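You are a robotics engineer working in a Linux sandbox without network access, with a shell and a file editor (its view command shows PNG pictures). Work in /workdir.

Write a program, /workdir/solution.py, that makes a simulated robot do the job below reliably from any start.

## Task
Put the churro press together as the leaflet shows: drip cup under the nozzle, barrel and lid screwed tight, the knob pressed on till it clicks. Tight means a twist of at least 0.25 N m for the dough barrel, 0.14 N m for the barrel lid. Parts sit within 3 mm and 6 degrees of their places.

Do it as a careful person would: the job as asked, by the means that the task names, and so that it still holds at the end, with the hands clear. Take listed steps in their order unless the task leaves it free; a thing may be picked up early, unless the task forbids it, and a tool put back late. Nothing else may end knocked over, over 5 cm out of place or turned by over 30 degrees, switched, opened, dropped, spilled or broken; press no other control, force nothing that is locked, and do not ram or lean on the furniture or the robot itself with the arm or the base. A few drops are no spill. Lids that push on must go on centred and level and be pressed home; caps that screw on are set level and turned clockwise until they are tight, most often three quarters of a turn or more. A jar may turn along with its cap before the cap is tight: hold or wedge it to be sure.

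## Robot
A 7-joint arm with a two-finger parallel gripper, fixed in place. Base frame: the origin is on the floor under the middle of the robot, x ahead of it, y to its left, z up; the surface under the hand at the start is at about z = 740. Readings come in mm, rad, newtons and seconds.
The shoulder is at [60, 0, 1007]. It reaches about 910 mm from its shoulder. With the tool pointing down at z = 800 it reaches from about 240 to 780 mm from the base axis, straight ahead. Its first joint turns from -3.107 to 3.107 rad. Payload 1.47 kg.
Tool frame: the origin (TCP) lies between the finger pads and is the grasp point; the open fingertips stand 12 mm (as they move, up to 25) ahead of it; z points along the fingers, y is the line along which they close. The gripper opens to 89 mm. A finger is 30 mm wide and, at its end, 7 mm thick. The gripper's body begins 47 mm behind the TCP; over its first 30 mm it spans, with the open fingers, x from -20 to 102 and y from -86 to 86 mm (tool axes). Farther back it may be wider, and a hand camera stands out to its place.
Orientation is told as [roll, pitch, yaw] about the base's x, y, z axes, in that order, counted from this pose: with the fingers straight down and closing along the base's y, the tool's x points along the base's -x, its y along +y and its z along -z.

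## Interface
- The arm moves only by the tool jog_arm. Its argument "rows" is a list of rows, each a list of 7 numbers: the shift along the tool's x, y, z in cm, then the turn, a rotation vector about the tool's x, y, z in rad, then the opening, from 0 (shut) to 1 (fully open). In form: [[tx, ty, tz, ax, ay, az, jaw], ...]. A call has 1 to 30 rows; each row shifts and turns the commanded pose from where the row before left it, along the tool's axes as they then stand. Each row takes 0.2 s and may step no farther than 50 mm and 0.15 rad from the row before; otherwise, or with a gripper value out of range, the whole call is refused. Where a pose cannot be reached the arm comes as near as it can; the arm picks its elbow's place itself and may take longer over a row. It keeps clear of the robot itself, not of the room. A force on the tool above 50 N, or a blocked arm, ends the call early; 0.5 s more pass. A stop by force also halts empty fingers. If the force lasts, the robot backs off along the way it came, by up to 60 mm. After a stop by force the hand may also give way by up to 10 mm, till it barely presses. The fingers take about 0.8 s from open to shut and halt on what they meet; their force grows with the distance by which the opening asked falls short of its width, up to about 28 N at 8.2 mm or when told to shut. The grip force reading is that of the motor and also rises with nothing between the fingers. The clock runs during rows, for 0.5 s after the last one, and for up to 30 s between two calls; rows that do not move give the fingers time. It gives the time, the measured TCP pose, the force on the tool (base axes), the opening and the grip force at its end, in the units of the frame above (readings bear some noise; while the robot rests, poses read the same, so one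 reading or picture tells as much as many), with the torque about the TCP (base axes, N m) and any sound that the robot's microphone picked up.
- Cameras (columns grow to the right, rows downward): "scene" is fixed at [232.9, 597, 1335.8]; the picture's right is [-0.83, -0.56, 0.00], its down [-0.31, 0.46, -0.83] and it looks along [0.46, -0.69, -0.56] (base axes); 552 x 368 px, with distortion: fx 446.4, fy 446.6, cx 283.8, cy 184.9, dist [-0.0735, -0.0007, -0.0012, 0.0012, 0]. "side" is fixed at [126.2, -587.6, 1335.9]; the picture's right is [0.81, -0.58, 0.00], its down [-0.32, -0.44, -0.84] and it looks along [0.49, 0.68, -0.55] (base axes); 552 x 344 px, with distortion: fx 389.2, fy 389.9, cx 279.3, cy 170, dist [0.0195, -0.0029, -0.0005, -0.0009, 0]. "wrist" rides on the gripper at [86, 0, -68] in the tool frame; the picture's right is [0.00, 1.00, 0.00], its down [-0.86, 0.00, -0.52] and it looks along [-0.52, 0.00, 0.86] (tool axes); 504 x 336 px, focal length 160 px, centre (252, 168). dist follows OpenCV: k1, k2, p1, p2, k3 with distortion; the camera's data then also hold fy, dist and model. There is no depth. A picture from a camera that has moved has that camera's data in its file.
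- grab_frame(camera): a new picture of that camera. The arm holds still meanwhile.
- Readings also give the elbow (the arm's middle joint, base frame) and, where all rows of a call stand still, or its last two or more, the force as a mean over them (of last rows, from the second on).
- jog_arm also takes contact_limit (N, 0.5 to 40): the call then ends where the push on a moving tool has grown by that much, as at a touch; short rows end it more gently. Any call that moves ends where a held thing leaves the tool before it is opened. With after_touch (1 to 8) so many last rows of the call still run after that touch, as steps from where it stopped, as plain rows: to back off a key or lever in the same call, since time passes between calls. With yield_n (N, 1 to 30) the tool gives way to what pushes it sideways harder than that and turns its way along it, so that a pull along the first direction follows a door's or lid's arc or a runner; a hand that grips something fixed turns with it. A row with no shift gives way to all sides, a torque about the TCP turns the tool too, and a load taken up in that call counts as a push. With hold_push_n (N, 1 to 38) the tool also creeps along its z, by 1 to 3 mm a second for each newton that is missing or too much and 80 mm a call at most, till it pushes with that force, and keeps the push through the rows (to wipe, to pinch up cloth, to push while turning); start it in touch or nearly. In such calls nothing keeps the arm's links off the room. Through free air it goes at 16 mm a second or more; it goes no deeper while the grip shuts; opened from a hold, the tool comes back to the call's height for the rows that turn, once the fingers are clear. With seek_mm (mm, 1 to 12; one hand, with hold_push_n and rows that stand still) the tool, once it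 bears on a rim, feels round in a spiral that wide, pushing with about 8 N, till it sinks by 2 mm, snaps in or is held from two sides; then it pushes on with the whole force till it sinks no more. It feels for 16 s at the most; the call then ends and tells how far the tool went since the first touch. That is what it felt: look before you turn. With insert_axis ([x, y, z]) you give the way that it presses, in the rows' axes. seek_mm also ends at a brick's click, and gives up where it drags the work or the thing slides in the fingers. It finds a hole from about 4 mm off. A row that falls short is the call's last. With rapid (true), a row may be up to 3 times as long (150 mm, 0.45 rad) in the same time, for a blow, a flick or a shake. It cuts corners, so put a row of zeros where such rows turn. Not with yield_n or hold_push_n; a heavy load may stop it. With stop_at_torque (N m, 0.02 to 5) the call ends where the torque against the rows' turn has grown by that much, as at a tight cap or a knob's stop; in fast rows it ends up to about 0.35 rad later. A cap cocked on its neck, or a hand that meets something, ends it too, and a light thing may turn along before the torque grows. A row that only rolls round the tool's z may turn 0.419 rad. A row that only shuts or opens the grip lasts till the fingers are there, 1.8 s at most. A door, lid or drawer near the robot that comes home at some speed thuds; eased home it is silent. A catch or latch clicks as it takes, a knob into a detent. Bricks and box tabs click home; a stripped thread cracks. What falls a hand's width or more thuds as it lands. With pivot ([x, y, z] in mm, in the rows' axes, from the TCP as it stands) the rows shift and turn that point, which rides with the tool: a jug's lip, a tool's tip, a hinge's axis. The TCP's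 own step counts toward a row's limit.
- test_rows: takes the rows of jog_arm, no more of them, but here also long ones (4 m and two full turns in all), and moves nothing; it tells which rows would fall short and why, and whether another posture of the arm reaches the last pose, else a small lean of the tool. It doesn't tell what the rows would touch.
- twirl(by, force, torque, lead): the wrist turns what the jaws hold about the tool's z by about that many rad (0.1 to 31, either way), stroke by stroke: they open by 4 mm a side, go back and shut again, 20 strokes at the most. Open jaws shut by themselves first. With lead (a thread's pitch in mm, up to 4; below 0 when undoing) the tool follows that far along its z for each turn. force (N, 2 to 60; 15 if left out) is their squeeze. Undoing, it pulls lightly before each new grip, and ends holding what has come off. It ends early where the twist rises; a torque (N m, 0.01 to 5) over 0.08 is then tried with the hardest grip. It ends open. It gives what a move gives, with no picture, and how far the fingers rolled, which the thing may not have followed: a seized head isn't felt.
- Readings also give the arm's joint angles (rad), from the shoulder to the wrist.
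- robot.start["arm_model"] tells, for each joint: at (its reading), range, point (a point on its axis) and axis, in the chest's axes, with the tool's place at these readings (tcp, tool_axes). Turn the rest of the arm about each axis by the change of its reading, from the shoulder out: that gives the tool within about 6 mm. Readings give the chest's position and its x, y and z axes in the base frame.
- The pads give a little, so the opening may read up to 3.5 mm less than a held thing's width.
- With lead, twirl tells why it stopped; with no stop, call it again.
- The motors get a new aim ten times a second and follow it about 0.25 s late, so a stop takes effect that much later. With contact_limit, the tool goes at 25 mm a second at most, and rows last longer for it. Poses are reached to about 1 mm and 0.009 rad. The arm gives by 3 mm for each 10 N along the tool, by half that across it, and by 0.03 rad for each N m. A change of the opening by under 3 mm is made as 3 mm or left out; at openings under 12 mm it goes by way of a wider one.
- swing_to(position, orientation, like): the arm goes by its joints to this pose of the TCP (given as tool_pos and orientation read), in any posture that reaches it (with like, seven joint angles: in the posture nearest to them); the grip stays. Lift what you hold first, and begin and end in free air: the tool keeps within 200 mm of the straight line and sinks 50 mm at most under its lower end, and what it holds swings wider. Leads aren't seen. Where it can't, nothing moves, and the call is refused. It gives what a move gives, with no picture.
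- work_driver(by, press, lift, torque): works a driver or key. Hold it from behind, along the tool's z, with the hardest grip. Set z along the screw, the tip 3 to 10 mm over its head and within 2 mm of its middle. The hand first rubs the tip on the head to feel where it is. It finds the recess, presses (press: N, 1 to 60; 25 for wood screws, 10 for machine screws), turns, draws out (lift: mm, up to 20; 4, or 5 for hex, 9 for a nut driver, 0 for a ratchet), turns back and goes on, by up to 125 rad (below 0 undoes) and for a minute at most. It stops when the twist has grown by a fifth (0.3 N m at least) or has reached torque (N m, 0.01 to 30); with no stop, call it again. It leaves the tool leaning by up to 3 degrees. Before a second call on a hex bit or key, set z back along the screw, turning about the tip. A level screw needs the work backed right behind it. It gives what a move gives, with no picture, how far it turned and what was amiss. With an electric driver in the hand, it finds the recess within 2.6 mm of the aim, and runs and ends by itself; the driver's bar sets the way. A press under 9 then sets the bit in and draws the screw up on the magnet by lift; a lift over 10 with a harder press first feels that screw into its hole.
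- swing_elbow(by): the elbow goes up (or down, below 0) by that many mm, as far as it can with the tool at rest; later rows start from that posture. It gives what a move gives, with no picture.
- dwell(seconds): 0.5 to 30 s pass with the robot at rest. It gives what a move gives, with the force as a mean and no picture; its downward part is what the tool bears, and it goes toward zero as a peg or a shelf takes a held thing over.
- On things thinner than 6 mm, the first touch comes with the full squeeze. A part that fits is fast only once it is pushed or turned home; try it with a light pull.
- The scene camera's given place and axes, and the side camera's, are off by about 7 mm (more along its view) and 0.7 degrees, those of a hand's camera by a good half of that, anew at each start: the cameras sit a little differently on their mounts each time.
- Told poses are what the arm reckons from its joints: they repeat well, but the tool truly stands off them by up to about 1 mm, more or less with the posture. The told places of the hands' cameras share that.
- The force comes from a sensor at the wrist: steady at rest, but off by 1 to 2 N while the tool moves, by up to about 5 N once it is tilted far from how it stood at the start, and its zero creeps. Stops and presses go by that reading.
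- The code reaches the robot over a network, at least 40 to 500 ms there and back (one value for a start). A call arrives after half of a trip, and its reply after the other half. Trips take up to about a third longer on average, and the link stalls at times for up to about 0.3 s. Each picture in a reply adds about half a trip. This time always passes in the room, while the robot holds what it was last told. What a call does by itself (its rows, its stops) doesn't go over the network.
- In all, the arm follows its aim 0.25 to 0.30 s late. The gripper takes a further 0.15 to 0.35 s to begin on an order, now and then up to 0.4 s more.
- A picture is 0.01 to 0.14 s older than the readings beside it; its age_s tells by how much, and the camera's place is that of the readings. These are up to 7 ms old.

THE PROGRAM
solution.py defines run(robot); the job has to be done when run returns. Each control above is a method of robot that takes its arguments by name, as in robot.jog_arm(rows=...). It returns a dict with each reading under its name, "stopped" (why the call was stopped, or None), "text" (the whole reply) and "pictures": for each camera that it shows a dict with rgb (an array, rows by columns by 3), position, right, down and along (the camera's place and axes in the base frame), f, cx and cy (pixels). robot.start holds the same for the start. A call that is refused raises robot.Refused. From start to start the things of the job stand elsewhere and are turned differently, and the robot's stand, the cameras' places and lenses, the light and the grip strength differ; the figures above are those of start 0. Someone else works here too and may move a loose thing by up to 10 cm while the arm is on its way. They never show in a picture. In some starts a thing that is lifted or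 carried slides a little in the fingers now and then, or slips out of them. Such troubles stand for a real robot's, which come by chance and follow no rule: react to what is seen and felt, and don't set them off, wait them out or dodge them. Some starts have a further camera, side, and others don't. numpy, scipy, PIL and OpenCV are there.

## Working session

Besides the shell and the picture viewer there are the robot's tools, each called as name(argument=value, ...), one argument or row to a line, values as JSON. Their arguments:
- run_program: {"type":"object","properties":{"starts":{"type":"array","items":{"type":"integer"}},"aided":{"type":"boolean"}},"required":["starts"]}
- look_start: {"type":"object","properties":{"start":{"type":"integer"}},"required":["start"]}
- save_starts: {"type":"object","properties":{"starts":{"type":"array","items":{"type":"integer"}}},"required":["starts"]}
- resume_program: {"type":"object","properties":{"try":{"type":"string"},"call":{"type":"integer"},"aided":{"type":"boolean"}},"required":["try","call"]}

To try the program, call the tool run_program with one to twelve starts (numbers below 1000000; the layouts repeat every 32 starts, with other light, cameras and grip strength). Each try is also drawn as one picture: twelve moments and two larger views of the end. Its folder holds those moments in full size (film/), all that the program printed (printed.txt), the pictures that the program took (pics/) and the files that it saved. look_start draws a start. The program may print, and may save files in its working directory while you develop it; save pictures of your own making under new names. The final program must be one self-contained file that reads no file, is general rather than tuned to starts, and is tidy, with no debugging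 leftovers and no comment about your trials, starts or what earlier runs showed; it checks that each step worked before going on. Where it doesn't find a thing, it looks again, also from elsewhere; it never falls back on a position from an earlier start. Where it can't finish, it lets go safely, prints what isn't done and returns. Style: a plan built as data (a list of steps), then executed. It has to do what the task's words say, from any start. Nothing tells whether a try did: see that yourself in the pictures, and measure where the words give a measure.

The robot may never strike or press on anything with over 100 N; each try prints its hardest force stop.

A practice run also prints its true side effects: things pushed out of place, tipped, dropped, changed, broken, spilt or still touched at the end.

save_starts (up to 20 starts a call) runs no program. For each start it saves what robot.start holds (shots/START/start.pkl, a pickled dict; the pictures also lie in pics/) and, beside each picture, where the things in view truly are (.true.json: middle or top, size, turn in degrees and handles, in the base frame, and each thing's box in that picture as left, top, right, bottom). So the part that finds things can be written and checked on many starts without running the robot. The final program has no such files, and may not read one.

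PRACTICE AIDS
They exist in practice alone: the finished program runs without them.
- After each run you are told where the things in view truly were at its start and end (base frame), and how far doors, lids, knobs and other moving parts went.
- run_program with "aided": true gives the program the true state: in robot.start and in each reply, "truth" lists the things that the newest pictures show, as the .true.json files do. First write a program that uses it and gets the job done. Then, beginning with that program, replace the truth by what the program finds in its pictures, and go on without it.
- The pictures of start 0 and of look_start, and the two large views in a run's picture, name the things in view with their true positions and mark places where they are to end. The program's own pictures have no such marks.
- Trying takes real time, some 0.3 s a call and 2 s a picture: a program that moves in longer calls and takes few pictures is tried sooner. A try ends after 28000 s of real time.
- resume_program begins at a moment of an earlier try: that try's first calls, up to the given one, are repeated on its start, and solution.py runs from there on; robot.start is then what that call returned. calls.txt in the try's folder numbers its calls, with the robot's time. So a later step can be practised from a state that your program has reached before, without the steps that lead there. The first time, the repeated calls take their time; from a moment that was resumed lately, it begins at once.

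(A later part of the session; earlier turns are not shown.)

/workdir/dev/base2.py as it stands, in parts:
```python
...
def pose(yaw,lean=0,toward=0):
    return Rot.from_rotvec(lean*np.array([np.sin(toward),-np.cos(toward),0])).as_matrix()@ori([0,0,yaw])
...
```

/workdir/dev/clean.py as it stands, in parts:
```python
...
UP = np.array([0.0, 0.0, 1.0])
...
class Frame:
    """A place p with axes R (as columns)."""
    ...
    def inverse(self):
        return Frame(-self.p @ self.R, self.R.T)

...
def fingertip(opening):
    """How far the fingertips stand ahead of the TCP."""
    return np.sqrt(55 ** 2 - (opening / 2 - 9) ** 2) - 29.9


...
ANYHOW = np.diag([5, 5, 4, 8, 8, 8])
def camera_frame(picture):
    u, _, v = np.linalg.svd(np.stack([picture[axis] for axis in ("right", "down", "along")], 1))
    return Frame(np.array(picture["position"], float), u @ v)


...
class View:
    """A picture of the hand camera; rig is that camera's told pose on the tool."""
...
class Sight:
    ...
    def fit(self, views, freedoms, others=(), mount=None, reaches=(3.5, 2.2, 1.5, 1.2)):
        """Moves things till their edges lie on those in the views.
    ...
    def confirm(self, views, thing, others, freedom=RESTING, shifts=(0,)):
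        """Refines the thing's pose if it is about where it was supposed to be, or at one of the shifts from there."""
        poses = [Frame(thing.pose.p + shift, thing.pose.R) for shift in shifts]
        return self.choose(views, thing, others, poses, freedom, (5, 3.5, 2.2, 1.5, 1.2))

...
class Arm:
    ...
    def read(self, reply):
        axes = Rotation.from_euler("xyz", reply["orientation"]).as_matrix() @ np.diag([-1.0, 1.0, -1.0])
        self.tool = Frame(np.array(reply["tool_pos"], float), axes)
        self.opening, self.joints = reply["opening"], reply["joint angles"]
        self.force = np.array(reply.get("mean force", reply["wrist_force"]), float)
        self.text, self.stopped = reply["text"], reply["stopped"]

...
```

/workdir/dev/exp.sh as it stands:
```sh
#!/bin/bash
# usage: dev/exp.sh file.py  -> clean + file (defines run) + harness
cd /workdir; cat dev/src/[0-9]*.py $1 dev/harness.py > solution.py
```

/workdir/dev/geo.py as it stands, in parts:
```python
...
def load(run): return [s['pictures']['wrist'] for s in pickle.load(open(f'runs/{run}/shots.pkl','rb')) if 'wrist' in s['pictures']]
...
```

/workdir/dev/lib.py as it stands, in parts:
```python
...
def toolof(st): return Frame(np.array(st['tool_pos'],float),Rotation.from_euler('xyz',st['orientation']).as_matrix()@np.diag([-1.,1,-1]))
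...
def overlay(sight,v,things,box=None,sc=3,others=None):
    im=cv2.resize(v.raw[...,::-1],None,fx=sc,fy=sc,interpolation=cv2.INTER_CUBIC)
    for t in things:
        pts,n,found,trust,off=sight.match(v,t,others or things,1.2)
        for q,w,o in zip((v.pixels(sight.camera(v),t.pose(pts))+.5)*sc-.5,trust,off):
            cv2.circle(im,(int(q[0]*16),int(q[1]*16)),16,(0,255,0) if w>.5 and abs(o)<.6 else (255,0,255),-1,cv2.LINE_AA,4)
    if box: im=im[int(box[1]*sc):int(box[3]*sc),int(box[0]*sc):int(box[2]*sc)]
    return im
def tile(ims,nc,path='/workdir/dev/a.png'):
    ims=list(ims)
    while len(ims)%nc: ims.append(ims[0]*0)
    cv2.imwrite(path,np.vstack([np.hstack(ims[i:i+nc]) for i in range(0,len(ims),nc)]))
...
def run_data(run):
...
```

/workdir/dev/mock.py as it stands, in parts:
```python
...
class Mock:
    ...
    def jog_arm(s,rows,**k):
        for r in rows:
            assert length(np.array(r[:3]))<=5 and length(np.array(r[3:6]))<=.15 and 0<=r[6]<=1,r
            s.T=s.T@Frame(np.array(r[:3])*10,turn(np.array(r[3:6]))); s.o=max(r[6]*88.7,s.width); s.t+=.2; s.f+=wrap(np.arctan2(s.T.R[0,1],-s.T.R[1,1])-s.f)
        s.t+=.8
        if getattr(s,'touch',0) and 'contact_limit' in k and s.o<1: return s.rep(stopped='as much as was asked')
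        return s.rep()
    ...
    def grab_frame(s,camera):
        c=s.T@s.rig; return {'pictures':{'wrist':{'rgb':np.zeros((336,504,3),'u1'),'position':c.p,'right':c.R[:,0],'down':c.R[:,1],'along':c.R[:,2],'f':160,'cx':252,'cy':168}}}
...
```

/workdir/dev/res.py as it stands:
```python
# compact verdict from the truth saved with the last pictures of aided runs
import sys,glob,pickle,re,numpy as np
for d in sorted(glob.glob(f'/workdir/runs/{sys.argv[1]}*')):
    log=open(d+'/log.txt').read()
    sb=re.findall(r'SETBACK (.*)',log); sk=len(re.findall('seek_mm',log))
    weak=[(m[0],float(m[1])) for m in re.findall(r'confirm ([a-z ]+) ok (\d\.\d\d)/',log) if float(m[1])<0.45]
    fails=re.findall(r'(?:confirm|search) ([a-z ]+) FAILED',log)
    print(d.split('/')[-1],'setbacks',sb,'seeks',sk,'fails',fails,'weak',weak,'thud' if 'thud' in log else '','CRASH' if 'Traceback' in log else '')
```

run_program(
  starts=[0,20,7,14,17,18],
  aided=true,
)

```text
start 0: the program ran to its end; ended at 359 s after 250 calls; force stops 0; side effects: none; picture: runs/030_start0/film.png
truly, at the start (base frame, mm): press stand middle [635.0, -30.0, 787.0], turned -90.0 degrees; drip cup middle [570.0, -225.0, 753.0], turned -90.0 degrees; star nozzle middle [585.0, 255.0, 753.0], turned -90.0 degrees; sealing ring middle [585.0, 168.0, 755.0], turned -90.0 degrees; plunger middle [705.0, 165.0, 827.0], turned -90.0 degrees; cross handle middle [660.0, -270.0, 753.0], turned -90.0 degrees; dough barrel middle [705.0, 250.0, 799.0], turned -90.0 degrees; barrel lid middle [570.0, -312.0, 753.0], turned -90.0 degrees; top knob middle [727.0, -270.0, 756.0], turned -90.0 degrees; grey spares tray middle [645.0, -270.0, 746.0], turned -90.0 degrees
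truly, at the end (base frame, mm): press stand middle [636.0, -30.0, 787.0], turned -90.0 degrees; drip cup middle [653.0, -30.0, 763.0], turned -105.0 degrees; star nozzle middle [652.0, -31.0, 809.0], turned -156.0 degrees; sealing ring middle [653.0, -29.0, 821.0], turned 176.0 degrees; plunger middle [705.0, 165.0, 827.0], turned -90.0 degrees; cross handle middle [660.0, -270.0, 753.0], turned -90.0 degrees; dough barrel middle [804.0, -19.0, 793.0], turned -77.0 degrees; barrel lid middle [570.0, -312.0, 753.0], turned -90.0 degrees; top knob middle [727.0, -270.0, 756.0], turned -90.0 degrees; grey parts tray middle [645.0, 210.0, 746.0], turned -90.0 degrees; grey spares tray middle [645.0, -270.0, 746.0], turned -90.0 degrees
While trying to screw the dough barrel tight: the dough barrel did not come tight
While trying to screw the dough barrel tight: the dough barrel is not where it was seen
While trying to screw the dough barrel tight: the dough barrel is not where it was seen
While trying to screw the dough barrel tight: the dough barrel is not where it was seen
While trying to screw the dough barrel tight: the dough barrel is not where it was seen
While trying to screw the dough barrel tight: the dough barrel is not where it was seen
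Not done: screw the dough barrel tight; put the plunger into the barrel; screw the barrel lid tight; put the cross handle on the rod; press the top knob on till it clicks
calls 250 pics 76 cpu 48

start 20: the program ran to its end; ended at 510 s after 252 calls; force stops 0; side effects: none; picture: runs/030_start20/film.png
truly, at the start (base frame, mm): press stand middle [683.0, 75.0, 787.0], turned -72.0 degrees; drip cup middle [573.0, -133.0, 753.0], turned -91.0 degrees; star nozzle middle [585.0, 348.0, 753.0], turned -89.0 degrees; sealing ring middle [587.0, 261.0, 755.0], turned -89.0 degrees; plunger middle [707.0, 261.0, 827.0], turned -89.0 degrees; cross handle middle [662.0, -179.0, 753.0], turned -91.0 degrees; dough barrel middle [705.0, 346.0, 799.0], turned -89.0 degrees; barrel lid middle [572.0, -220.0, 753.0], turned -91.0 degrees; top knob middle [729.0, -180.0, 756.0], turned -91.0 degrees; grey parts tray middle [646.0, 305.0, 746.0], turned -89.0 degrees
truly, at the end (base frame, mm): press stand middle [683.0, 75.0, 787.0], turned -72.0 degrees; drip cup middle [699.0, 81.0, 763.0], turned -82.0 degrees; star nozzle middle [700.0, 81.0, 809.0], turned -171.0 degrees; sealing ring middle [700.0, 81.0, 821.0], turned -172.0 degrees; plunger middle [700.0, 81.0, 907.0], turned -102.0 degrees; cross handle middle [700.0, 81.0, 973.0], turned -71.0 degrees; dough barrel middle [700.0, 81.0, 879.0], turned -135.0 degrees; barrel lid middle [700.0, 81.0, 933.0], turned -29.0 degrees; top knob middle [700.0, 81.0, 994.0], turned -90.0 degrees; grey spares tray middle [647.0, -179.0, 746.0], turned -91.0 degrees
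calls 252 pics 56 cpu 34

start 7: the program ran to its end; ended at 526 s after 260 calls; force stops 0; side effects: none; picture: runs/030_start7/film.png
truly, at the start (base frame, mm): press stand middle [695.0, 84.0, 787.0], turned -162.0 degrees; drip cup middle [570.0, -125.0, 753.0], turned -90.0 degrees; star nozzle middle [578.0, 357.0, 753.0], turned -89.0 degrees; sealing ring middle [579.0, 270.0, 755.0], turned -89.0 degrees; plunger middle [699.0, 268.0, 827.0], turned -89.0 degrees; cross handle middle [660.0, -170.0, 753.0], turned -90.0 degrees; dough barrel middle [698.0, 353.0, 799.0], turned -89.0 degrees; barrel lid middle [570.0, -212.0, 753.0], turned -90.0 degrees; top knob middle [727.0, -170.0, 756.0], turned -90.0 degrees; grey spares tray middle [645.0, -170.0, 746.0], turned -90.0 degrees
truly, at the end (base frame, mm): press stand middle [695.0, 84.0, 787.0], turned -162.0 degrees; drip cup middle [699.0, 68.0, 763.0], turned -15.0 degrees; star nozzle middle [700.0, 67.0, 809.0], turned -176.0 degrees; sealing ring middle [700.0, 68.0, 821.0], turned -175.0 degrees; plunger middle [700.0, 67.0, 907.0], turned -106.0 degrees; cross handle middle [700.0, 67.0, 973.0], turned 18.0 degrees; dough barrel middle [700.0, 67.0, 879.0], turned -146.0 degrees; barrel lid middle [700.0, 67.0, 933.0], turned -34.0 degrees; top knob middle [700.0, 67.0, 994.0], turned -81.0 degrees; grey spares tray middle [645.0, -170.0, 746.0], turned -90.0 degrees
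calls 260 pics 60 cpu 38

start 14: the program ran to its end; ended at 490 s after 254 calls; force stops 0; side effects: none; picture: runs/030_start14/film.png
truly, at the start (base frame, mm): press stand middle [685.0, -71.0, 787.0], turned 169.0 degrees; drip cup middle [572.0, -231.0, 753.0], turned -92.0 degrees; star nozzle middle [589.0, 251.0, 753.0], turned -90.0 degrees; sealing ring middle [589.0, 164.0, 755.0], turned -90.0 degrees; plunger middle [709.0, 161.0, 827.0], turned -90.0 degrees; cross handle middle [661.0, -279.0, 753.0], turned -92.0 degrees; dough barrel middle [709.0, 246.0, 799.0], turned -90.0 degrees; barrel lid middle [569.0, -318.0, 753.0], turned -92.0 degrees; top knob middle [728.0, -281.0, 756.0], turned -92.0 degrees
truly, at the end (base frame, mm): press stand middle [685.0, -71.0, 787.0], turned 169.0 degrees; drip cup middle [681.0, -88.0, 763.0], turned 161.0 degrees; star nozzle middle [683.0, -88.0, 809.0], turned -157.0 degrees; sealing ring middle [682.0, -88.0, 821.0], turned 171.0 degrees; plunger middle [682.0, -88.0, 907.0], turned -112.0 degrees; cross handle middle [682.0, -89.0, 973.0], turned -11.0 degrees; dough barrel middle [682.0, -88.0, 879.0], turned -138.0 degrees; barrel lid middle [682.0, -88.0, 933.0], turned -49.0 degrees; top knob middle [682.0, -88.0, 994.0], turned -88.0 degrees; grey parts tray middle [649.0, 206.0, 746.0], turned -90.0 degrees
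calls 254 pics 56 cpu 36

start 17: the program ran to its end; ended at 788 s after 393 calls; force stops 0; side effects: none; picture: runs/030_start17/film.png
truly, at the start (base frame, mm): press stand middle [675.0, 16.0, 787.0], turned -19.0 degrees; drip cup middle [570.0, -175.0, 753.0], turned -90.0 degrees; star nozzle middle [585.0, 305.0, 753.0], turned -90.0 degrees; sealing ring middle [585.0, 218.0, 755.0], turned -90.0 degrees; plunger middle [705.0, 215.0, 827.0], turned -90.0 degrees; cross handle middle [660.0, -220.0, 753.0], turned -90.0 degrees; dough barrel middle [705.0, 300.0, 799.0], turned -90.0 degrees; barrel lid middle [570.0, -262.0, 753.0], turned -90.0 degrees; top knob middle [727.0, -220.0, 756.0], turned -90.0 degrees; grey spares tray middle [645.0, -220.0, 746.0], turned -90.0 degrees
truly, at the end (base frame, mm): press stand middle [676.0, 16.0, 787.0], turned -20.0 degrees; drip cup middle [681.0, 32.0, 763.0], turned -50.0 degrees; star nozzle middle [682.0, 32.0, 809.0], turned -170.0 degrees; sealing ring middle [683.0, 33.0, 821.0], turned -179.0 degrees; plunger middle [682.0, 33.0, 907.0], turned -102.0 degrees; cross handle middle [683.0, 33.0, 973.0], turned -20.0 degrees; dough barrel middle [682.0, 33.0, 879.0], turned -79.0 degrees; barrel lid middle [682.0, 33.0, 933.0], turned -49.0 degrees; top knob middle [682.0, 33.0, 994.0], turned -92.0 degrees; grey spares tray middle [645.0, -220.0, 746.0], turned -90.0 degrees; grey parts tray middle [645.0, 260.0, 746.0], turned -90.0 degrees
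While trying to put the cross handle on the rod: the arm was stopped: stopped in row 5: the held thing left the tool; the commanded pose is now the measured one
While trying to press the top knob on till it clicks: the top knob did not click
While trying to press the top knob on till it clicks: the top knob did not click
While trying to press the top knob on till it clicks: the top knob did not click
While trying to press the top knob on till it clicks: the top knob did not click
While trying to press the top knob on till it clicks: the top knob did not click
While trying to press the top knob on till it clicks: the top knob did not click
Not done: press the top knob on till it clicks
calls 393 pics 74 cpu 56

start 18: the program ran to its end; ended at 499 s after 244 calls; force stops 0; side effects: none; picture: runs/030_start18/film.png
truly, at the start (base frame, mm): press stand middle [680.0, 80.0, 787.0], turned 66.0 degrees; drip cup middle [570.0, -125.0, 753.0], turned -90.0 degrees; star nozzle middle [574.0, 355.0, 753.0], turned -89.0 degrees; sealing ring middle [575.0, 268.0, 755.0], turned -89.0 degrees; plunger middle [695.0, 267.0, 827.0], turned -89.0 degrees; cross handle middle [660.0, -170.0, 753.0], turned -90.0 degrees; dough barrel middle [694.0, 352.0, 799.0], turned -89.0 degrees; barrel lid middle [570.0, -212.0, 753.0], turned -90.0 degrees; top knob middle [727.0, -170.0, 756.0], turned -90.0 degrees; grey spares tray middle [645.0, -170.0, 746.0], turned -90.0 degrees
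truly, at the end (base frame, mm): press stand middle [679.0, 81.0, 787.0], turned 67.0 degrees; drip cup middle [664.0, 88.0, 763.0], turned -105.0 degrees; star nozzle middle [664.0, 88.0, 809.0], turned -173.0 degrees; sealing ring middle [664.0, 88.0, 821.0], turned -172.0 degrees; plunger middle [664.0, 88.0, 907.0], turned -101.0 degrees; cross handle middle [663.0, 87.0, 973.0], turned 65.0 degrees; dough barrel middle [663.0, 88.0, 879.0], turned -144.0 degrees; barrel lid middle [663.0, 88.0, 933.0], turned -55.0 degrees; top knob middle [664.0, 88.0, 994.0], turned -74.0 degrees; grey spares tray middle [645.0, -170.0, 746.0], turned -90.0 degrees
calls 244 pics 57 cpu 36
```

```bash
cd /workdir && python dev/res.py 030
```

```text
030_start0 setbacks ['the dough barrel did not come tight', 'the dough barrel is not where it was seen', 'the dough barrel is not where it was seen', 'the dough barrel is not where it was seen', 'the dough barrel is not where it was seen', 'the dough barrel is not where it was seen'] seeks 0 fails ['dough barrel', 'dough barrel', 'dough barrel', 'dough barrel', 'dough barrel', 'dough barrel', 'dough barrel', 'dough barrel', 'dough barrel', 'dough barrel', 'dough barrel', 'dough barrel', 'dough barrel', 'dough barrel', 'dough barrel', 'dough barrel', 'dough barrel', 'dough barrel', 'dough barrel', 'dough barrel', 'dough barrel', 'dough barrel', 'dough barrel'] weak []  
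030_start14 setbacks [] seeks 0 fails [] weak []  
030_start17 setbacks ['the arm was stopped: stopped in row 5: the held thing left the tool; the commanded pose is now the measured one', 'the top knob did not click', 'the top knob did not click', 'the top knob did not click', 'the top knob did not click', 'the top knob did not click', 'the top knob did not click'] seeks 3 fails ['cross handle', 'cross handle', 'cross handle', 'cross handle'] weak []  
030_start18 setbacks [] seeks 2 fails [] weak []  
030_start20 setbacks [] seeks 1 fails [] weak [('dough barrel', 0.44), ('press', 0.41), ('plunger', 0.44), ('top knob', 0.44)]  
030_start7 setbacks [] seeks 0 fails ['drip cup', 'drip cup'] weak []  
```

```bash
cd /workdir && cut -c1-230 runs/030_start0/log.txt | sed -n '/== present dough barrel/,/not where it was seen/p' | grep -v PIC | head -75 | tail -62
```

```text
#106 jog_3  t154.9 [704.8, 251.0, 869.4] [0.0, -0.007, -2.573] F[0.2, -0.2, -1.1] o48.5 g27.3  
     confirm dough barrel ok 0.58/0.76 0.57/0.75 0.48/0.74 0.46/0.72 0.36/0.70 [704.5 250.6 769.8] y32.7 tilt0.5 d[-1.4 -1.1  0.7] err[-0.   0.8  0.8] true[705.0, 250.0, 824.0] y-90 tilt0
#108 jog_4  t157.0 [693.6, 246.4, 960.0] [0.0, -0.007, -2.573] F[0.2, 0.3, -1.2] o48.5 g28.0  
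#109 jog_7  t159.0 [584.8, 94.8, 960.0] [0.004, 0.003, -2.88] F[-0.2, 0.0, -1.0] o48.5 g27.5  
#110 jog_5  t160.6 [632.4, -28.9, 960.0] [0.0, -0.003, 3.091] F[0.4, 0.0, -1.2] o48.5 g27.4  
#111 jog_1  t161.4 [632.2, -28.6, 960.0] [0.0, -0.003, 3.091] F[0.2, 0.1, -1.4] o48.5 g27.5  
     confirm dough barrel ok 0.64/0.75 0.64/0.75 0.43/0.72 0.42/0.68 0.42/0.63 [631.9 -28.4 859.5] y-2.7 tilt0.4 d[0.6 0.1 0.7] err[0.3 0.5 0.5] true[632.0, -29.0, 914.0] y-126 tilt0
     confirm press ok 0.74/0.62 [653.  -29.6 740.6] y-179.8 tilt0.0 d[-0.2  0.2  0.6] err[0.  0.4 0.6] true[635.0, -30.0, 787.0] y-90 tilt0
#113 jog_3  t163.0 [653.8, -29.3, 941.9] [0.002, 0.005, 3.091] F[0.1, -0.1, -1.1] o48.5 g27.8  
     confirm dough barrel ok 0.65/0.71 0.65/0.71 0.41/0.65 0.54/0.61 0.48/0.59 [654.8 -29.2 841.8] y-2.8 tilt0.2 d[ 0.6 -0.   0.8] err[0.7 0.7 0.8] true[654.0, -30.0, 896.0] y-126 tilt1
#115 jog_2  t164.4 [652.9, -30.1, 937.8] [0.001, -0.007, 3.093] F[0.7, -0.2, -1.1] o48.5 g27.7  
#116 jog_2  t165.4 [655.3, -29.6, 938.8] [0.0, -0.007, 3.091] F[0.0, -0.2, -1.6] o48.5 g27.9  
#117 jog_2  t166.4 [655.2, -29.6, 938.9] [0.0, -0.007, 3.091] F[0.0, -0.2, -1.5] o48.5 g27.1  
== insert dough barrel
#118 jog_9 {'contact_limit': 4.0} t168.7 [655.3, -29.5, 932.7] [0.001, -0.007, 3.093] F[0.6, -0.5, 0.2] o48.5 g27.3 stopped in row 9: the force on the tool changed by as much as was asked; the commanded pose now lies on the row's 
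== let_go 
#119 jog_1  t169.9 [655.2, -29.6, 932.7] [0.001, -0.007, 3.093] F[0.26, -0.16, 0.08] o61.2 g0.1  
#120 jog_1  t170.8 [653.3, -29.2, 932.5] [0.004, 0.005, 3.093] F[-0.2, -0.1, -0.2] o61.2 g0.1  
#121 twir0 {'by': 16, 'force': 25, 'torque': 0.35, 'lead': 3.0} t173.8 [652.8, -29.2, 932.3] [0.004, 0.005, 3.093] F[-0.26, 0.18, -0.24] o0.0 g22.9 the jaws are shut, and hold nothing ['fingers rolled: 0.0', 'strokes: 0']
#122 jog_4  t175.2 [653.1, -29.0, 974.0] [-0.004, 0.0, 3.092] F[0.1, 0.1, 0.1] o0.0 g23.2  
!!!! SETBACK the dough barrel did not come tight
== recover dough barrel
#123 jog_1  t176.4 [653.1, -29.0, 974.1] [-0.004, 0.0, 3.092] F[0.15, 0.12, 0.31] o13.9 g0.0  
#124 jog_3  t177.6 [653.0, -29.2, 1004.4] [0.003, 0.003, 3.093] F[0.1, 0.1, -0.1] o13.9 g0.0  
== measure_stand 
== inspect dough barrel
#125 jog_1  t179.2 [618.4, -28.0, 975.9] [-0.003, 0.0, 3.093] F[-0.2, 0.2, 0.0] o88.7 g0.1  
     confirm press ok 0.81/0.57 [652.8 -29.6 740.5] y-179.7 tilt0.0 d[-0.5  0.2  0.5] err[-1.2  0.3  0.5] true[636.0, -30.0, 787.0] y-90 tilt0
     confirm dough barrel FAILED 0.24/0.07 [652.8 -29.6 824. ] y-2.7 tilt0.0 d[0. 0. 0.] err[-151.2  -10.6   86. ] true[804.0, -19.0, 793.0] y-77 tilt128
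#127 jog_10  t182.1 [637.3, -62.0, 975.6] [0.004, 0.0, -1.997] F[-0.1, 0.4, 0.2] o88.7 g0.1  
     confirm press ok 0.83/0.50 [652.5 -30.2 740.5] y-180.0 tilt0.0 d[-0.3 -0.6  0.5] err[-1.5 -0.2  0.5] true[636.0, -30.0, 787.0] y-90 tilt0
     confirm dough barrel FAILED 0.27/0.09 0.23/0.12 0.25/0.15 [652.8 -29.6 824. ] y-2.7 tilt0.0 d[0. 0. 0.] err[-151.2  -10.6   86. ] true[804.0, -19.0, 793.0] y-77 tilt128
#129 jog_20  t187.3 [642.2, 2.6, 976.1] [0.003, 0.005, 1.892] F[-0.1, 0.1, 0.4] o88.7 g0.0  
     confirm press ok 0.69/0.43 [653.  -29.4 739.8] y179.7 tilt0.0 d[ 0.2  0.2 -0.2] err[-1.   0.7 -0.2] true[636.0, -30.0, 787.0] y-90 tilt0
     confirm dough barrel FAILED 0.27/0.12 0.26/0.16 0.27/0.20 [652.8 -29.6 824. ] y-2.7 tilt0.0 d[0. 0. 0.] err[-151.2  -10.6   86. ] true[804.0, -19.0, 793.0] y-77 tilt128
== present dough barrel
== pick dough barrel
== find 
#131 jog_1  t188.7 [641.8, 3.1, 984.4] [0.003, 0.005, 1.894] F[0.1, 0.1, 0.0] o88.7 g0.1  
#132 jog_11  t191.5 [569.7, 190.5, 985.0] [0.004, 0.342, -3.14] F[0.1, -0.1, 0.3] o88.7 g0.1  
#133 jog_1  t192.3 [570.6, 189.3, 985.2] [-0.005, 0.335, 3.138] F[0.0, 0.0, 0.1] o88.7 g0.0  
#135 jog_5  t194.1 [569.2, 0.5, 985.0] [0.0, 0.34, -3.138] F[-0.4, 0.6, -0.2] o88.7 g0.1  
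#137 jog_5  t195.8 [568.3, -190.6, 984.9] [0.0, 0.342, 3.142] F[0.4, 0.2, 0.0] o88.7 g0.1  
     search dough barrel ok 0.16/0.75 0.22/0.78 0.15/0.83 0.21/0.46 0.38/0.75 0.47/0.68 [ 758.1 -232.6  762.2] y0.6 tilt93.2  err[-100.9 -213.4  -33.9] true[804.0, -19.0, 793.0] y-77 tilt128
== turn_up dough barrel
#139 jog_3  t206.5 [686.5, -232.7, 985.0] [0.0, 0.306, 3.133] F[0.0, 0.3, 0.1] o88.7 g0.0  
#140 jog_1  t207.9 [688.1, -232.6, 945.9] [0.003, 0.298, 3.136] F[-0.2, 0.1, 0.0] o70.7 g0.2  
     confirm top knob ok 0.53/0.53 [ 726.1 -268.7  744.9] y-0.0 tilt0.0 d[ 0.3  0.3 -0.1] err[-0.9  1.3  1.1] true[727.0, -270.0, 756.0] y-90 tilt0
#142 jog_6  t210.3 [686.9, -233.5, 824.0] [0.004, 0.963, -3.141] F[0.1, 0.6, -0.1] o70.7 g0.1  
     confirm dough barrel FAILED 0.26/0.86 [ 758.1 -232.6  762.2] y0.6 tilt93.2 d[0. 0. 0.] err[-100.9 -213.4  -33.9] true[804.0, -19.0, 793.0] y-77 tilt128
#144 jog_6  t212.2 [686.9, -233.8, 894.0] [0.002, 0.96, 3.142] F[-0.5, -0.2, 0.1] o70.7 g0.1  
#145 jog_6  t214.4 [687.0, -232.6, 944.7] [0.0, 0.3, 3.136] F[0.3, 0.5, 0.7] o70.7 g0.0  
     confirm top knob ok 0.68/0.56 [ 725.9 -268.9  745. ] y-0.0 tilt0.0 d[-0.2 -0.2  0. ] err[-1.1  1.1  1.1] true[727.0, -270.0, 756.0] y-90 tilt0
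#147 jog_6  t217.8 [687.5, -230.8, 821.5] [0.009, 0.962, -3.138] F[0.2, 0.4, -0.1] o70.7 g0.0  
     confirm dough barrel FAILED 0.22/0.86 [ 758.1 -232.6  762.2] y0.6 tilt93.2 d[0. 0. 0.] err[-100.9 -213.4  -33.9] true[804.0, -19.0, 793.0] y-77 tilt128
#149 jog_6  t220.5 [687.4, -232.7, 893.6] [-0.003, 0.958, 3.135] F[0.0, 0.4, 0.2] o70.7 g0.0  
#150 jog_6  t223.2 [686.8, -232.3, 943.8] [0.0, 0.302, 3.14] F[0.2, 0.3, 0.8] o70.7 g0.2  
     confirm top knob ok 0.58/0.53 [ 726.2 -268.7  744.9] y-0.0 tilt0.0 d[ 0.3  0.2 -0.1] err[-0.8  1.3  1.1] true[727.0, -270.0, 756.0] y-90 tilt0
#152 jog_6  t226.2 [688.0, -232.5, 824.1] [0.002, 0.958, 3.138] F[-0.1, -0.1, 0.0] o70.7 g0.1  
     confirm dough barrel FAILED 0.21/0.87 [ 758.1 -232.6  762.2] y0.6 tilt93.2 d[0. 0. 0.] err[-100.9 -213.4  -33.9] true[804.0, -19.0, 793.0] y-77 tilt128
#154 jog_6  t229.0 [687.1, -233.3, 893.9] [0.002, 0.958, 3.138] F[0.3, 0.1, 0.3] o70.7 g0.1  
#155 jog_6  t231.1 [687.9, -231.9, 944.7] [0.005, 0.3, 3.141] F[0.3, 0.0, 0.3] o70.7 g0.0  
```

View /workdir/runs/030_start0/film.png

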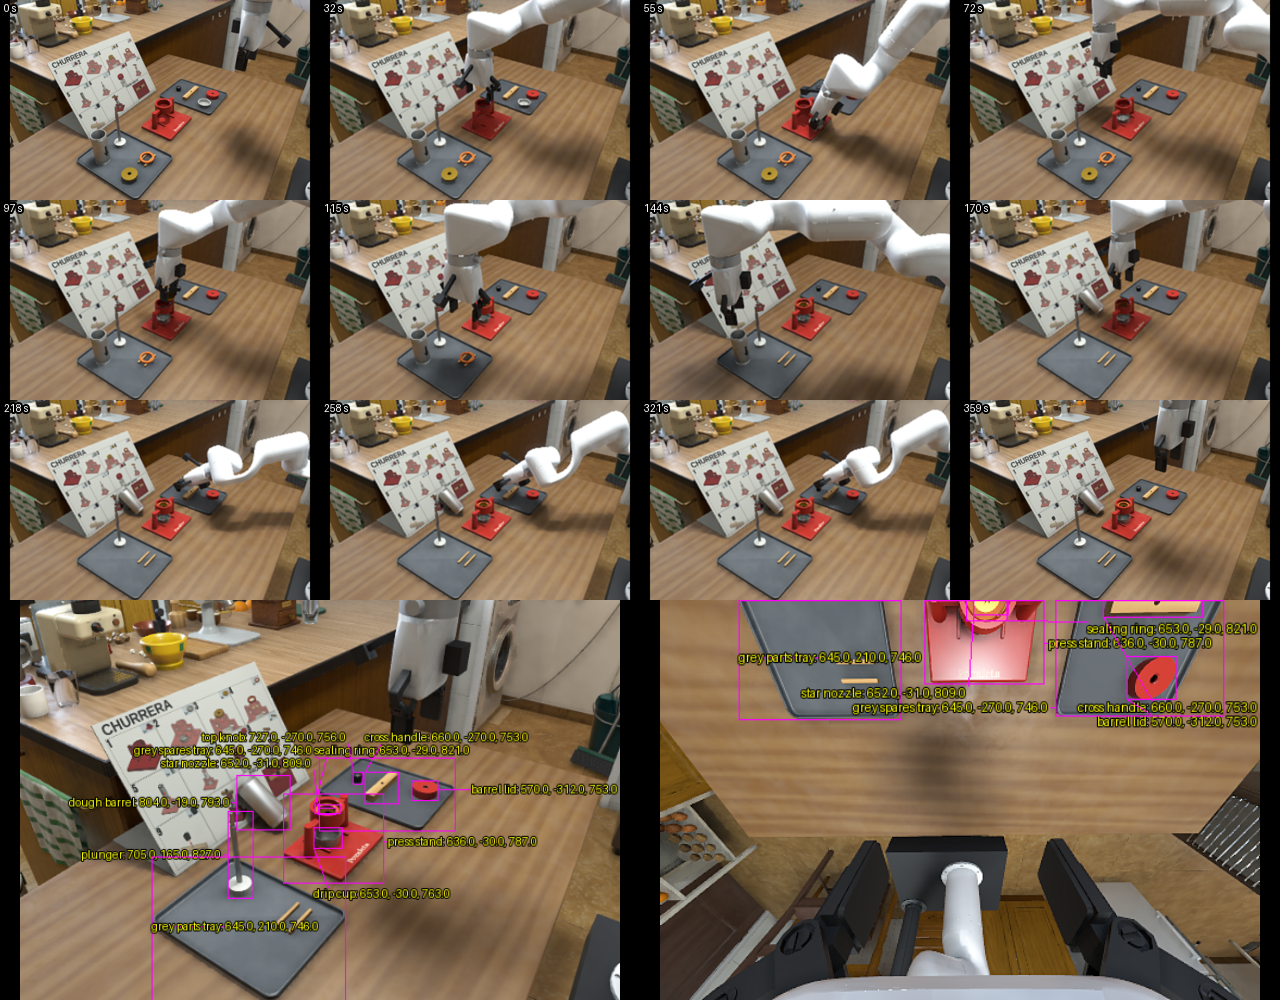

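```bash
cd /workdir && sed -n 114,122p runs/030_start0/calls.txt | cut -c1-200; cat > dev/e1.py <<'E'

def run(robot):
    def tr(tag):
        r=robot.grab_frame(camera='scene')
        for t in r['truth']:
            if t['name'] in('dough barrel','sealing ring','star nozzle'): print(tag,{k:v for k,v in t.items() if k in('name','centre','tilt','foot_top_z')})
        robot.grab_frame(camera='wrist')
    def jog(rows,**k):
        r=robot.jog_arm(rows=rows,**k); print(r['tool_pos'],r['orientation'],r.get('mean force',r['wrist_force']),r['opening'],r['stopped'],r['text'].split('\n')[-1][:80]); return r
    print(robot.start['tool_pos'],robot.start['wrist_force'],robot.start['opening'])
    tr('start')
    for k in range(4): jog([[0,0,.1,0,0,0,0],[0]*7,[0]*7])
    tr('pushed')
    jog([[0,0,-.4,0,0,0,0],[0]*7,[0]*7])
    jog([[0,0,0,0,0,0,52/88.7]]); tr('open')
    jog([[0,0,0,0,0,0,61/88.7]]); tr('open2')
E
dev/exp.sh dev/e1.py
```

```text
114 163.1 s grab_frame
115 164.4 s jog_arm
116 165.4 s jog_arm
117 166.4 s jog_arm
118 168.7 s jog_arm
119 169.9 s jog_arm
120 170.8 s jog_arm
121 173.8 s twirl
122 175.2 s jog_arm
```

resume_program(
  try="030_start0",
  call=118,
  aided=true,
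)

```text
start 0: the program ran to its end; ended at 178 s after 15 calls; force stops 0; side effects: none; picture: runs/031_start0/film.png
truly, at the start (base frame, mm): press stand middle [635.0, -30.0, 787.0], turned -90.0 degrees; drip cup middle [570.0, -225.0, 753.0], turned -90.0 degrees; star nozzle middle [585.0, 255.0, 753.0], turned -90.0 degrees; sealing ring middle [585.0, 168.0, 755.0], turned -90.0 degrees; plunger middle [705.0, 165.0, 827.0], turned -90.0 degrees; cross handle middle [660.0, -270.0, 753.0], turned -90.0 degrees; dough barrel middle [705.0, 250.0, 799.0], turned -90.0 degrees; barrel lid middle [570.0, -312.0, 753.0], turned -90.0 degrees; top knob middle [727.0, -270.0, 756.0], turned -90.0 degrees; grey spares tray middle [645.0, -270.0, 746.0], turned -90.0 degrees
truly, at the end (base frame, mm): press stand middle [635.0, -30.0, 787.0], turned -90.0 degrees; drip cup middle [653.0, -30.0, 763.0], turned -105.0 degrees; star nozzle middle [652.0, -31.0, 809.0], turned -156.0 degrees; sealing ring middle [654.0, -29.0, 821.0], turned 176.0 degrees; plunger middle [705.0, 165.0, 827.0], turned -90.0 degrees; cross handle middle [660.0, -270.0, 753.0], turned -90.0 degrees; dough barrel middle [752.0, 83.0, 764.0], turned 101.0 degrees; barrel lid middle [570.0, -312.0, 753.0], turned -90.0 degrees; top knob middle [727.0, -270.0, 756.0], turned -90.0 degrees; churro press leaflet middle [926.0, -3.0, 873.0], turned -90.0 degrees; grey parts tray middle [645.0, 210.0, 746.0], turned -90.0 degrees; grey spares tray middle [645.0, -270.0, 746.0], turned -90.0 degrees
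[655.4, -29.8, 932.9] [0.6, -0.5, 0.2] 48.5
start {'name': 'star nozzle', 'centre': [652.0, -31.0, 809.0], 'tilt': 0, 'foot_top_z': [800.0, 818.0]}
start {'name': 'sealing ring', 'centre': [654.0, -29.0, 821.0], 'tilt': 0, 'foot_top_z': [818.0, 824.0]}
start {'name': 'dough barrel', 'centre': [653.0, -30.0, 887.0], 'tilt': 4, 'foot_top_z': [830.0, 945.0]}
[655.4, -29.9, 932.9] [0.002, -0.007, 3.093] [0.57, -0.38, 0.05] 48.5 None chest axes: [[1.0, 0.0, 0.0], [0.0, 1.0, 0.0], [0.0, 0.0, 1.0]]
[655.2, -29.6, 933.0] [0.004, -0.005, 3.093] [1.23, -1.39, 1.97] 48.5 None chest axes: [[1.0, 0.0, 0.0], [0.0, 1.0, 0.0], [0.0, 0.0, 1.0]]
[655.4, -29.7, 932.9] [0.004, -0.007, 3.093] [1.06, -1.12, 3.71] 48.5 None chest axes: [[1.0, 0.0, 0.0001], [0.0, 1.0, 0.0], [-0.0001, 0.0, 1.0]]
[655.8, -29.7, 932.8] [0.002, -0.007, 3.093] [0.78, -1.11, 5.0] 48.5 None chest axes: [[1.0, 0.0, 0.0001], [0.0, 1.0, 0.0], [-0.0001, 0.0, 1.0]]
pushed {'name': 'star nozzle', 'centre': [652.0, -31.0, 809.0], 'tilt': 0, 'foot_top_z': [800.0, 818.0]}
pushed {'name': 'sealing ring', 'centre': [654.0, -29.0, 821.0], 'tilt': 0, 'foot_top_z': [818.0, 824.0]}
pushed {'name': 'dough barrel', 'centre': [653.0, -30.0, 887.0], 'tilt': 5, 'foot_top_z': [829.0, 945.0]}
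[655.4, -29.8, 932.9] [0.002, -0.005, 3.093] [1.68, -0.95, 0.71] 48.5 None chest axes: [[1.0, 0.0, 0.0], [0.0, 1.0, 0.0], [0.0, 0.0, 1.0]]
[655.2, -29.6, 933.0] [0.002, -0.005, 3.093] [0.19, -0.14, 0.22] 52.0 None heard: thud
open {'name': 'star nozzle', 'centre': [652.0, -31.0, 809.0], 'tilt': 0, 'foot_top_z': [800.0, 818.0]}
open {'name': 'sealing ring', 'centre': [654.0, -29.0, 821.0], 'tilt': 0, 'foot_top_z': [818.0, 824.0]}
open {'name': 'dough barrel', 'centre': [755.0, 70.0, 765.0], 'tilt': 90, 'foot_top_z': [733.0, 797.0]}
[655.1, -29.6, 933.0] [0.002, -0.005, 3.093] [-0.15, 0.11, 0.24] 61.2 None chest axes: [[1.0, 0.0, 0.0], [0.0, 1.0, 0.0], [0.0, 0.0, 1.0]]
open2 {'name': 'star nozzle', 'centre': [652.0, -31.0, 809.0], 'tilt': 0, 'foot_top_z': [800.0, 818.0]}
open2 {'name': 'sealing ring', 'centre': [654.0, -29.0, 821.0], 'tilt': 0, 'foot_top_z': [818.0, 824.0]}
open2 {'name': 'dough barrel', 'centre': [752.0, 83.0, 764.0], 'tilt': 90, 'foot_top_z': [730.0, 798.0]}
calls 15 pics 8 cpu 0
```

```bash
cd /workdir && cat > dev/t.py <<'E'
exec(open('/workdir/dev/lib.py').read())
V,F=run_data('030_start0')
f=[f for f in F if f['name']=='dough barrel' and f['ok']]
f=[x for x in f if f and x['views'][-1].call==114][0]
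S=f['S']; T=f['T']; b=T['dough barrel']; v=f['views'][-1]
print('before',f['before'].p,f['before'].R[:,2],'fit',b.pose.p,b.pose.R[:,2],'tool',v.tool.p,v.tool.R[:,2])
print([t for t in v.truth if t['name']=='dough barrel'])
ims=[overlay(S,v,[b],(152,60,352,260),3,list(T.values()))]
x,y,z=v.tool.R.T; pads=v.tool((0,0,fingertip(48.5)-5)); nothing=np.zeros(3)
swing=np.r_[np.cross(y,f['before'].p-pads)/100,y]
steady=np.array([np.r_[3*np.cross(UP,y),nothing],np.r_[0.3*y,nothing],np.zeros(6),np.r_[nothing,0.1*x],3*swing,np.r_[nothing,0.3*z]])
b.pose=Frame(np.r_[b.pose.p[:2],f['before'].p[2]],b.pose.R); S.fit([v],{b:steady},T.values()); print('refit',b.pose.p,b.pose.R[:,2])
ims.append(overlay(S,v,[b],(152,60,352,260),3,list(T.values())))
sh=pickle.load(open('runs/031_start0/shots.pkl','rb'))
st=pickle.load(open('runs/030_start0/start.pkl','rb')); rig=toolof(st).inverse()@camera_frame(st['pictures']['wrist'])
v2=View(sh[1]['pictures']['wrist'],rig,48.5); v2.raw=sh[1]['pictures']['wrist']['rgb']
b.pose=v2.tool@v.tool.inverse()@b.pose
print('moved',b.pose.p,b.pose.R[:,2])
print(S.confirm([v2],b,T.values(),ANYHOW),b.pose.p,b.pose.R[:,2],b.pose((0,0,55)))
ims.append(overlay(S,v2,[b,T['stand']],(152,60,352,260),3,list(T.values())))
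ims.append(cv2.resize(sh[0]['pictures']['scene']['rgb'][140:260,230:350,::-1],(600,600),interpolation=cv2.INTER_CUBIC))
tile(ims,2)
E
python dev/t.py
```

```text
before [654.24 -29.2  840.93] [-0.01  0.    1.  ] fit [654.84 -29.25 841.76] [-0. -0.  1.] tool [654.57 -29.14 942.05] [ 0.01  0.   -1.  ]
[{'name': 'dough barrel', 'centre': [654.0, -30.0, 896.0], 'size': [49.0, 49.0, 110.0], 'yaw': -126.0, 'tilt': 1, 'foot_top_z': [841.0, 951.0]}]
refit [654.43 -29.35 840.93] [-0.01 -0.    1.  ]
moved [654.63 -29.56 831.46] [ 0. -0.  1.]
True [649.19 -29.46 832.7 ] [ 0.07 -0.    1.  ] [653.15 -29.55 887.56]
```

View /workdir/dev/a.png

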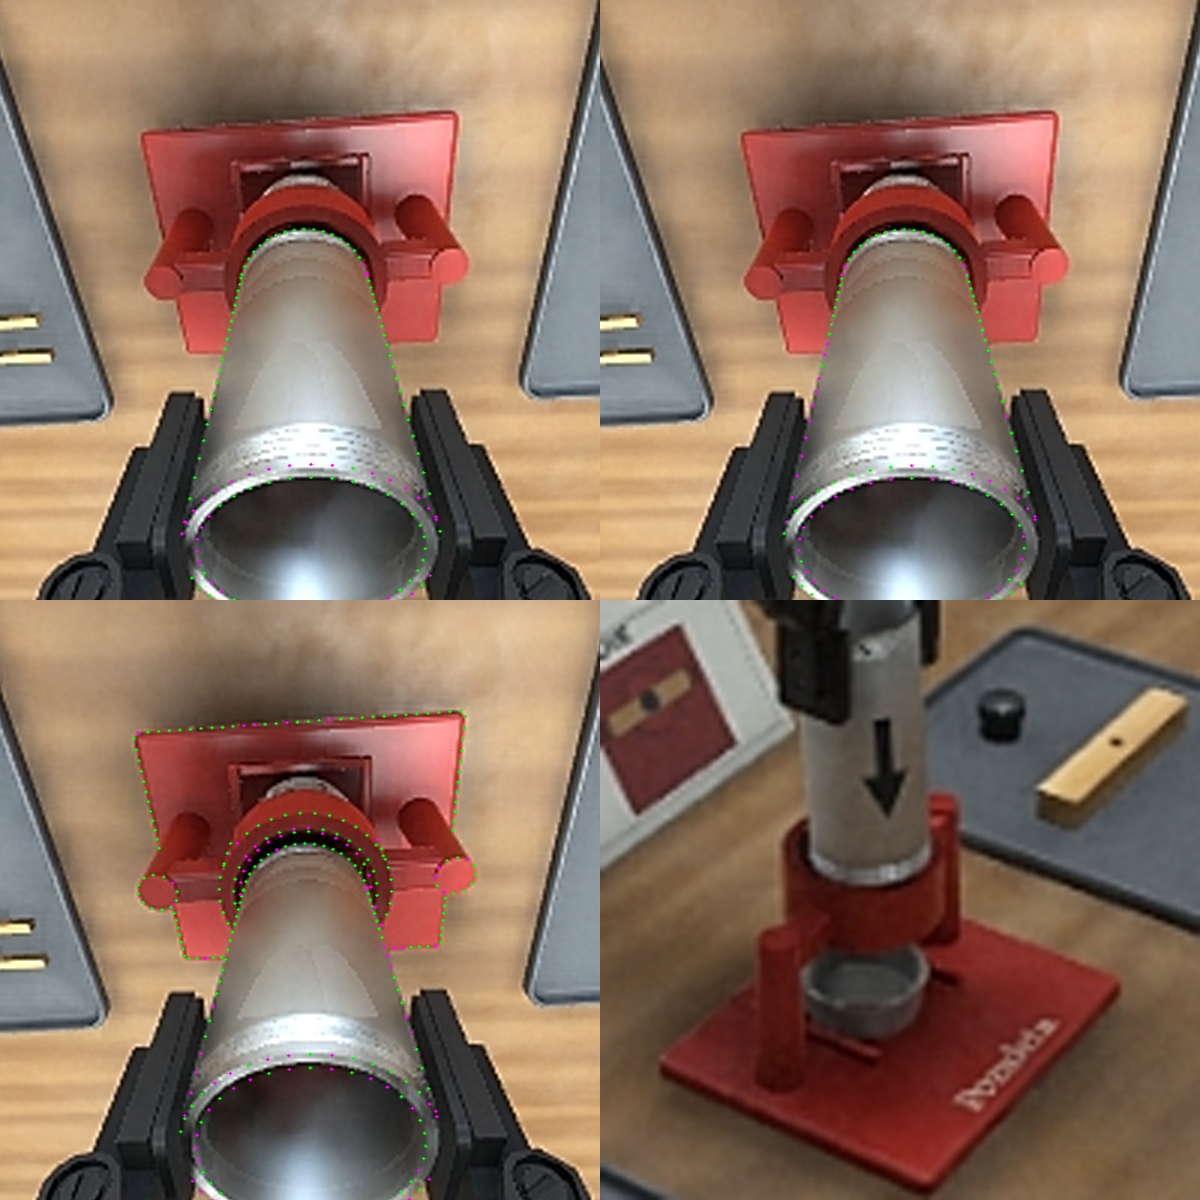

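```bash
cd /workdir && cat > dev/e1.py <<'E'

def run(robot):
    def tr(tag):
        r=robot.grab_frame(camera='wrist')
        for t in r['truth']:
            if t['name'] in('dough barrel',): print('   ',t['centre'],t['tilt'],t['foot_top_z'],t['yaw'])
    def jog(rows,**k):
        r=robot.jog_arm(rows=rows,**k); print(r['tool_pos'],r['orientation'],r.get('mean force',r['wrist_force']),r['moment'],r['stopped'] or ''); return r
    tr('start')
    for k in range(10):
        jog([[0,0,.1,0,0,0,0],[0]*7,[0]*7]); tr(k)
E
dev/exp.sh dev/e1.py
```

```text
(no output)
```

resume_program(
  try="030_start0",
  call=117,
  aided=true,
)

```text
start 0: the program ran to its end; ended at 180 s after 21 calls; force stops 0; side effects: churro barrel is still touched; picture: runs/032_start0/film.png
truly, at the start (base frame, mm): press stand middle [635.0, -30.0, 787.0], turned -90.0 degrees; drip cup middle [570.0, -225.0, 753.0], turned -90.0 degrees; star nozzle middle [585.0, 255.0, 753.0], turned -90.0 degrees; sealing ring middle [585.0, 168.0, 755.0], turned -90.0 degrees; plunger middle [705.0, 165.0, 827.0], turned -90.0 degrees; cross handle middle [660.0, -270.0, 753.0], turned -90.0 degrees; dough barrel middle [705.0, 250.0, 799.0], turned -90.0 degrees; barrel lid middle [570.0, -312.0, 753.0], turned -90.0 degrees; top knob middle [727.0, -270.0, 756.0], turned -90.0 degrees; grey spares tray middle [645.0, -270.0, 746.0], turned -90.0 degrees
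truly, at the end (base frame, mm): press stand middle [636.0, -30.0, 787.0], turned -90.0 degrees; drip cup middle [653.0, -30.0, 763.0], turned -105.0 degrees; star nozzle middle [652.0, -31.0, 809.0], turned -156.0 degrees; sealing ring middle [654.0, -29.0, 821.0], turned 176.0 degrees; plunger middle [705.0, 165.0, 827.0], turned -90.0 degrees; cross handle middle [660.0, -270.0, 753.0], turned -90.0 degrees; dough barrel middle [654.0, -30.0, 886.0], turned -126.0 degrees; barrel lid middle [570.0, -312.0, 753.0], turned -90.0 degrees; top knob middle [727.0, -270.0, 756.0], turned -90.0 degrees; churro press leaflet middle [915.0, -4.0, 873.0], turned -90.0 degrees; grey parts tray middle [645.0, 210.0, 746.0], turned -90.0 degrees; grey spares tray middle [645.0, -270.0, 746.0], turned -90.0 degrees
    [655.0, -30.0, 893.0] 0 [838.0, 948.0] -126.0
[654.8, -29.1, 937.1] [0.0, -0.007, 3.091] [-0.02, 0.08, -1.47] [-0.01, 0.01, 0.01] 
    [654.0, -29.0, 891.0] 0 [836.0, 946.0] -126.0
[654.8, -29.1, 936.0] [0.0, -0.007, 3.091] [0.0, 0.1, -1.42] [-0.01, 0.0, 0.01] 
    [654.0, -29.0, 890.0] 0 [835.0, 945.0] -126.0
[654.8, -29.0, 935.5] [0.0, -0.007, 3.091] [0.03, 0.06, -1.46] [-0.02, 0.0, 0.01] 
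    [654.0, -29.0, 890.0] 0 [835.0, 945.0] -126.0
[655.0, -29.2, 933.9] [0.0, -0.007, 3.091] [0.23, 0.02, -1.54] [-0.03, 0.05, 0.0] 
    [655.0, -29.0, 888.0] 0 [833.0, 943.0] -126.0
[654.9, -29.0, 933.3] [0.0, -0.007, 3.091] [0.23, 0.02, -1.55] [-0.01, 0.03, 0.01] 
    [655.0, -29.0, 888.0] 0 [832.0, 943.0] -126.0
[655.3, -29.0, 932.5] [0.0, -0.005, 3.091] [0.3, -0.16, -0.52] [-0.06, -0.05, 0.0] 
    [653.0, -29.0, 887.0] 4 [830.0, 944.0] -126.0
[655.6, -29.2, 932.1] [0.002, -0.005, 3.091] [1.16, -0.16, 0.68] [-0.05, 0.0, 0.01] 
    [654.0, -30.0, 887.0] 4 [829.0, 944.0] -126.0
[655.4, -29.5, 932.2] [-0.002, -0.002, 3.091] [2.16, 0.39, 2.02] [0.01, -0.09, -0.02] 
    [654.0, -30.0, 887.0] 4 [830.0, 944.0] -126.0
[655.5, -29.3, 932.1] [0.001, -0.004, 3.091] [2.4, 0.14, 3.84] [-0.06, -0.03, -0.01] 
    [654.0, -30.0, 887.0] 4 [829.0, 944.0] -126.0
[655.4, -29.4, 932.0] [0.0, 0.0, 3.091] [3.04, 0.21, 4.41] [-0.02, -0.11, 0.0] 
    [654.0, -30.0, 886.0] 4 [829.0, 944.0] -126.0
calls 21 pics 11 cpu 0
```

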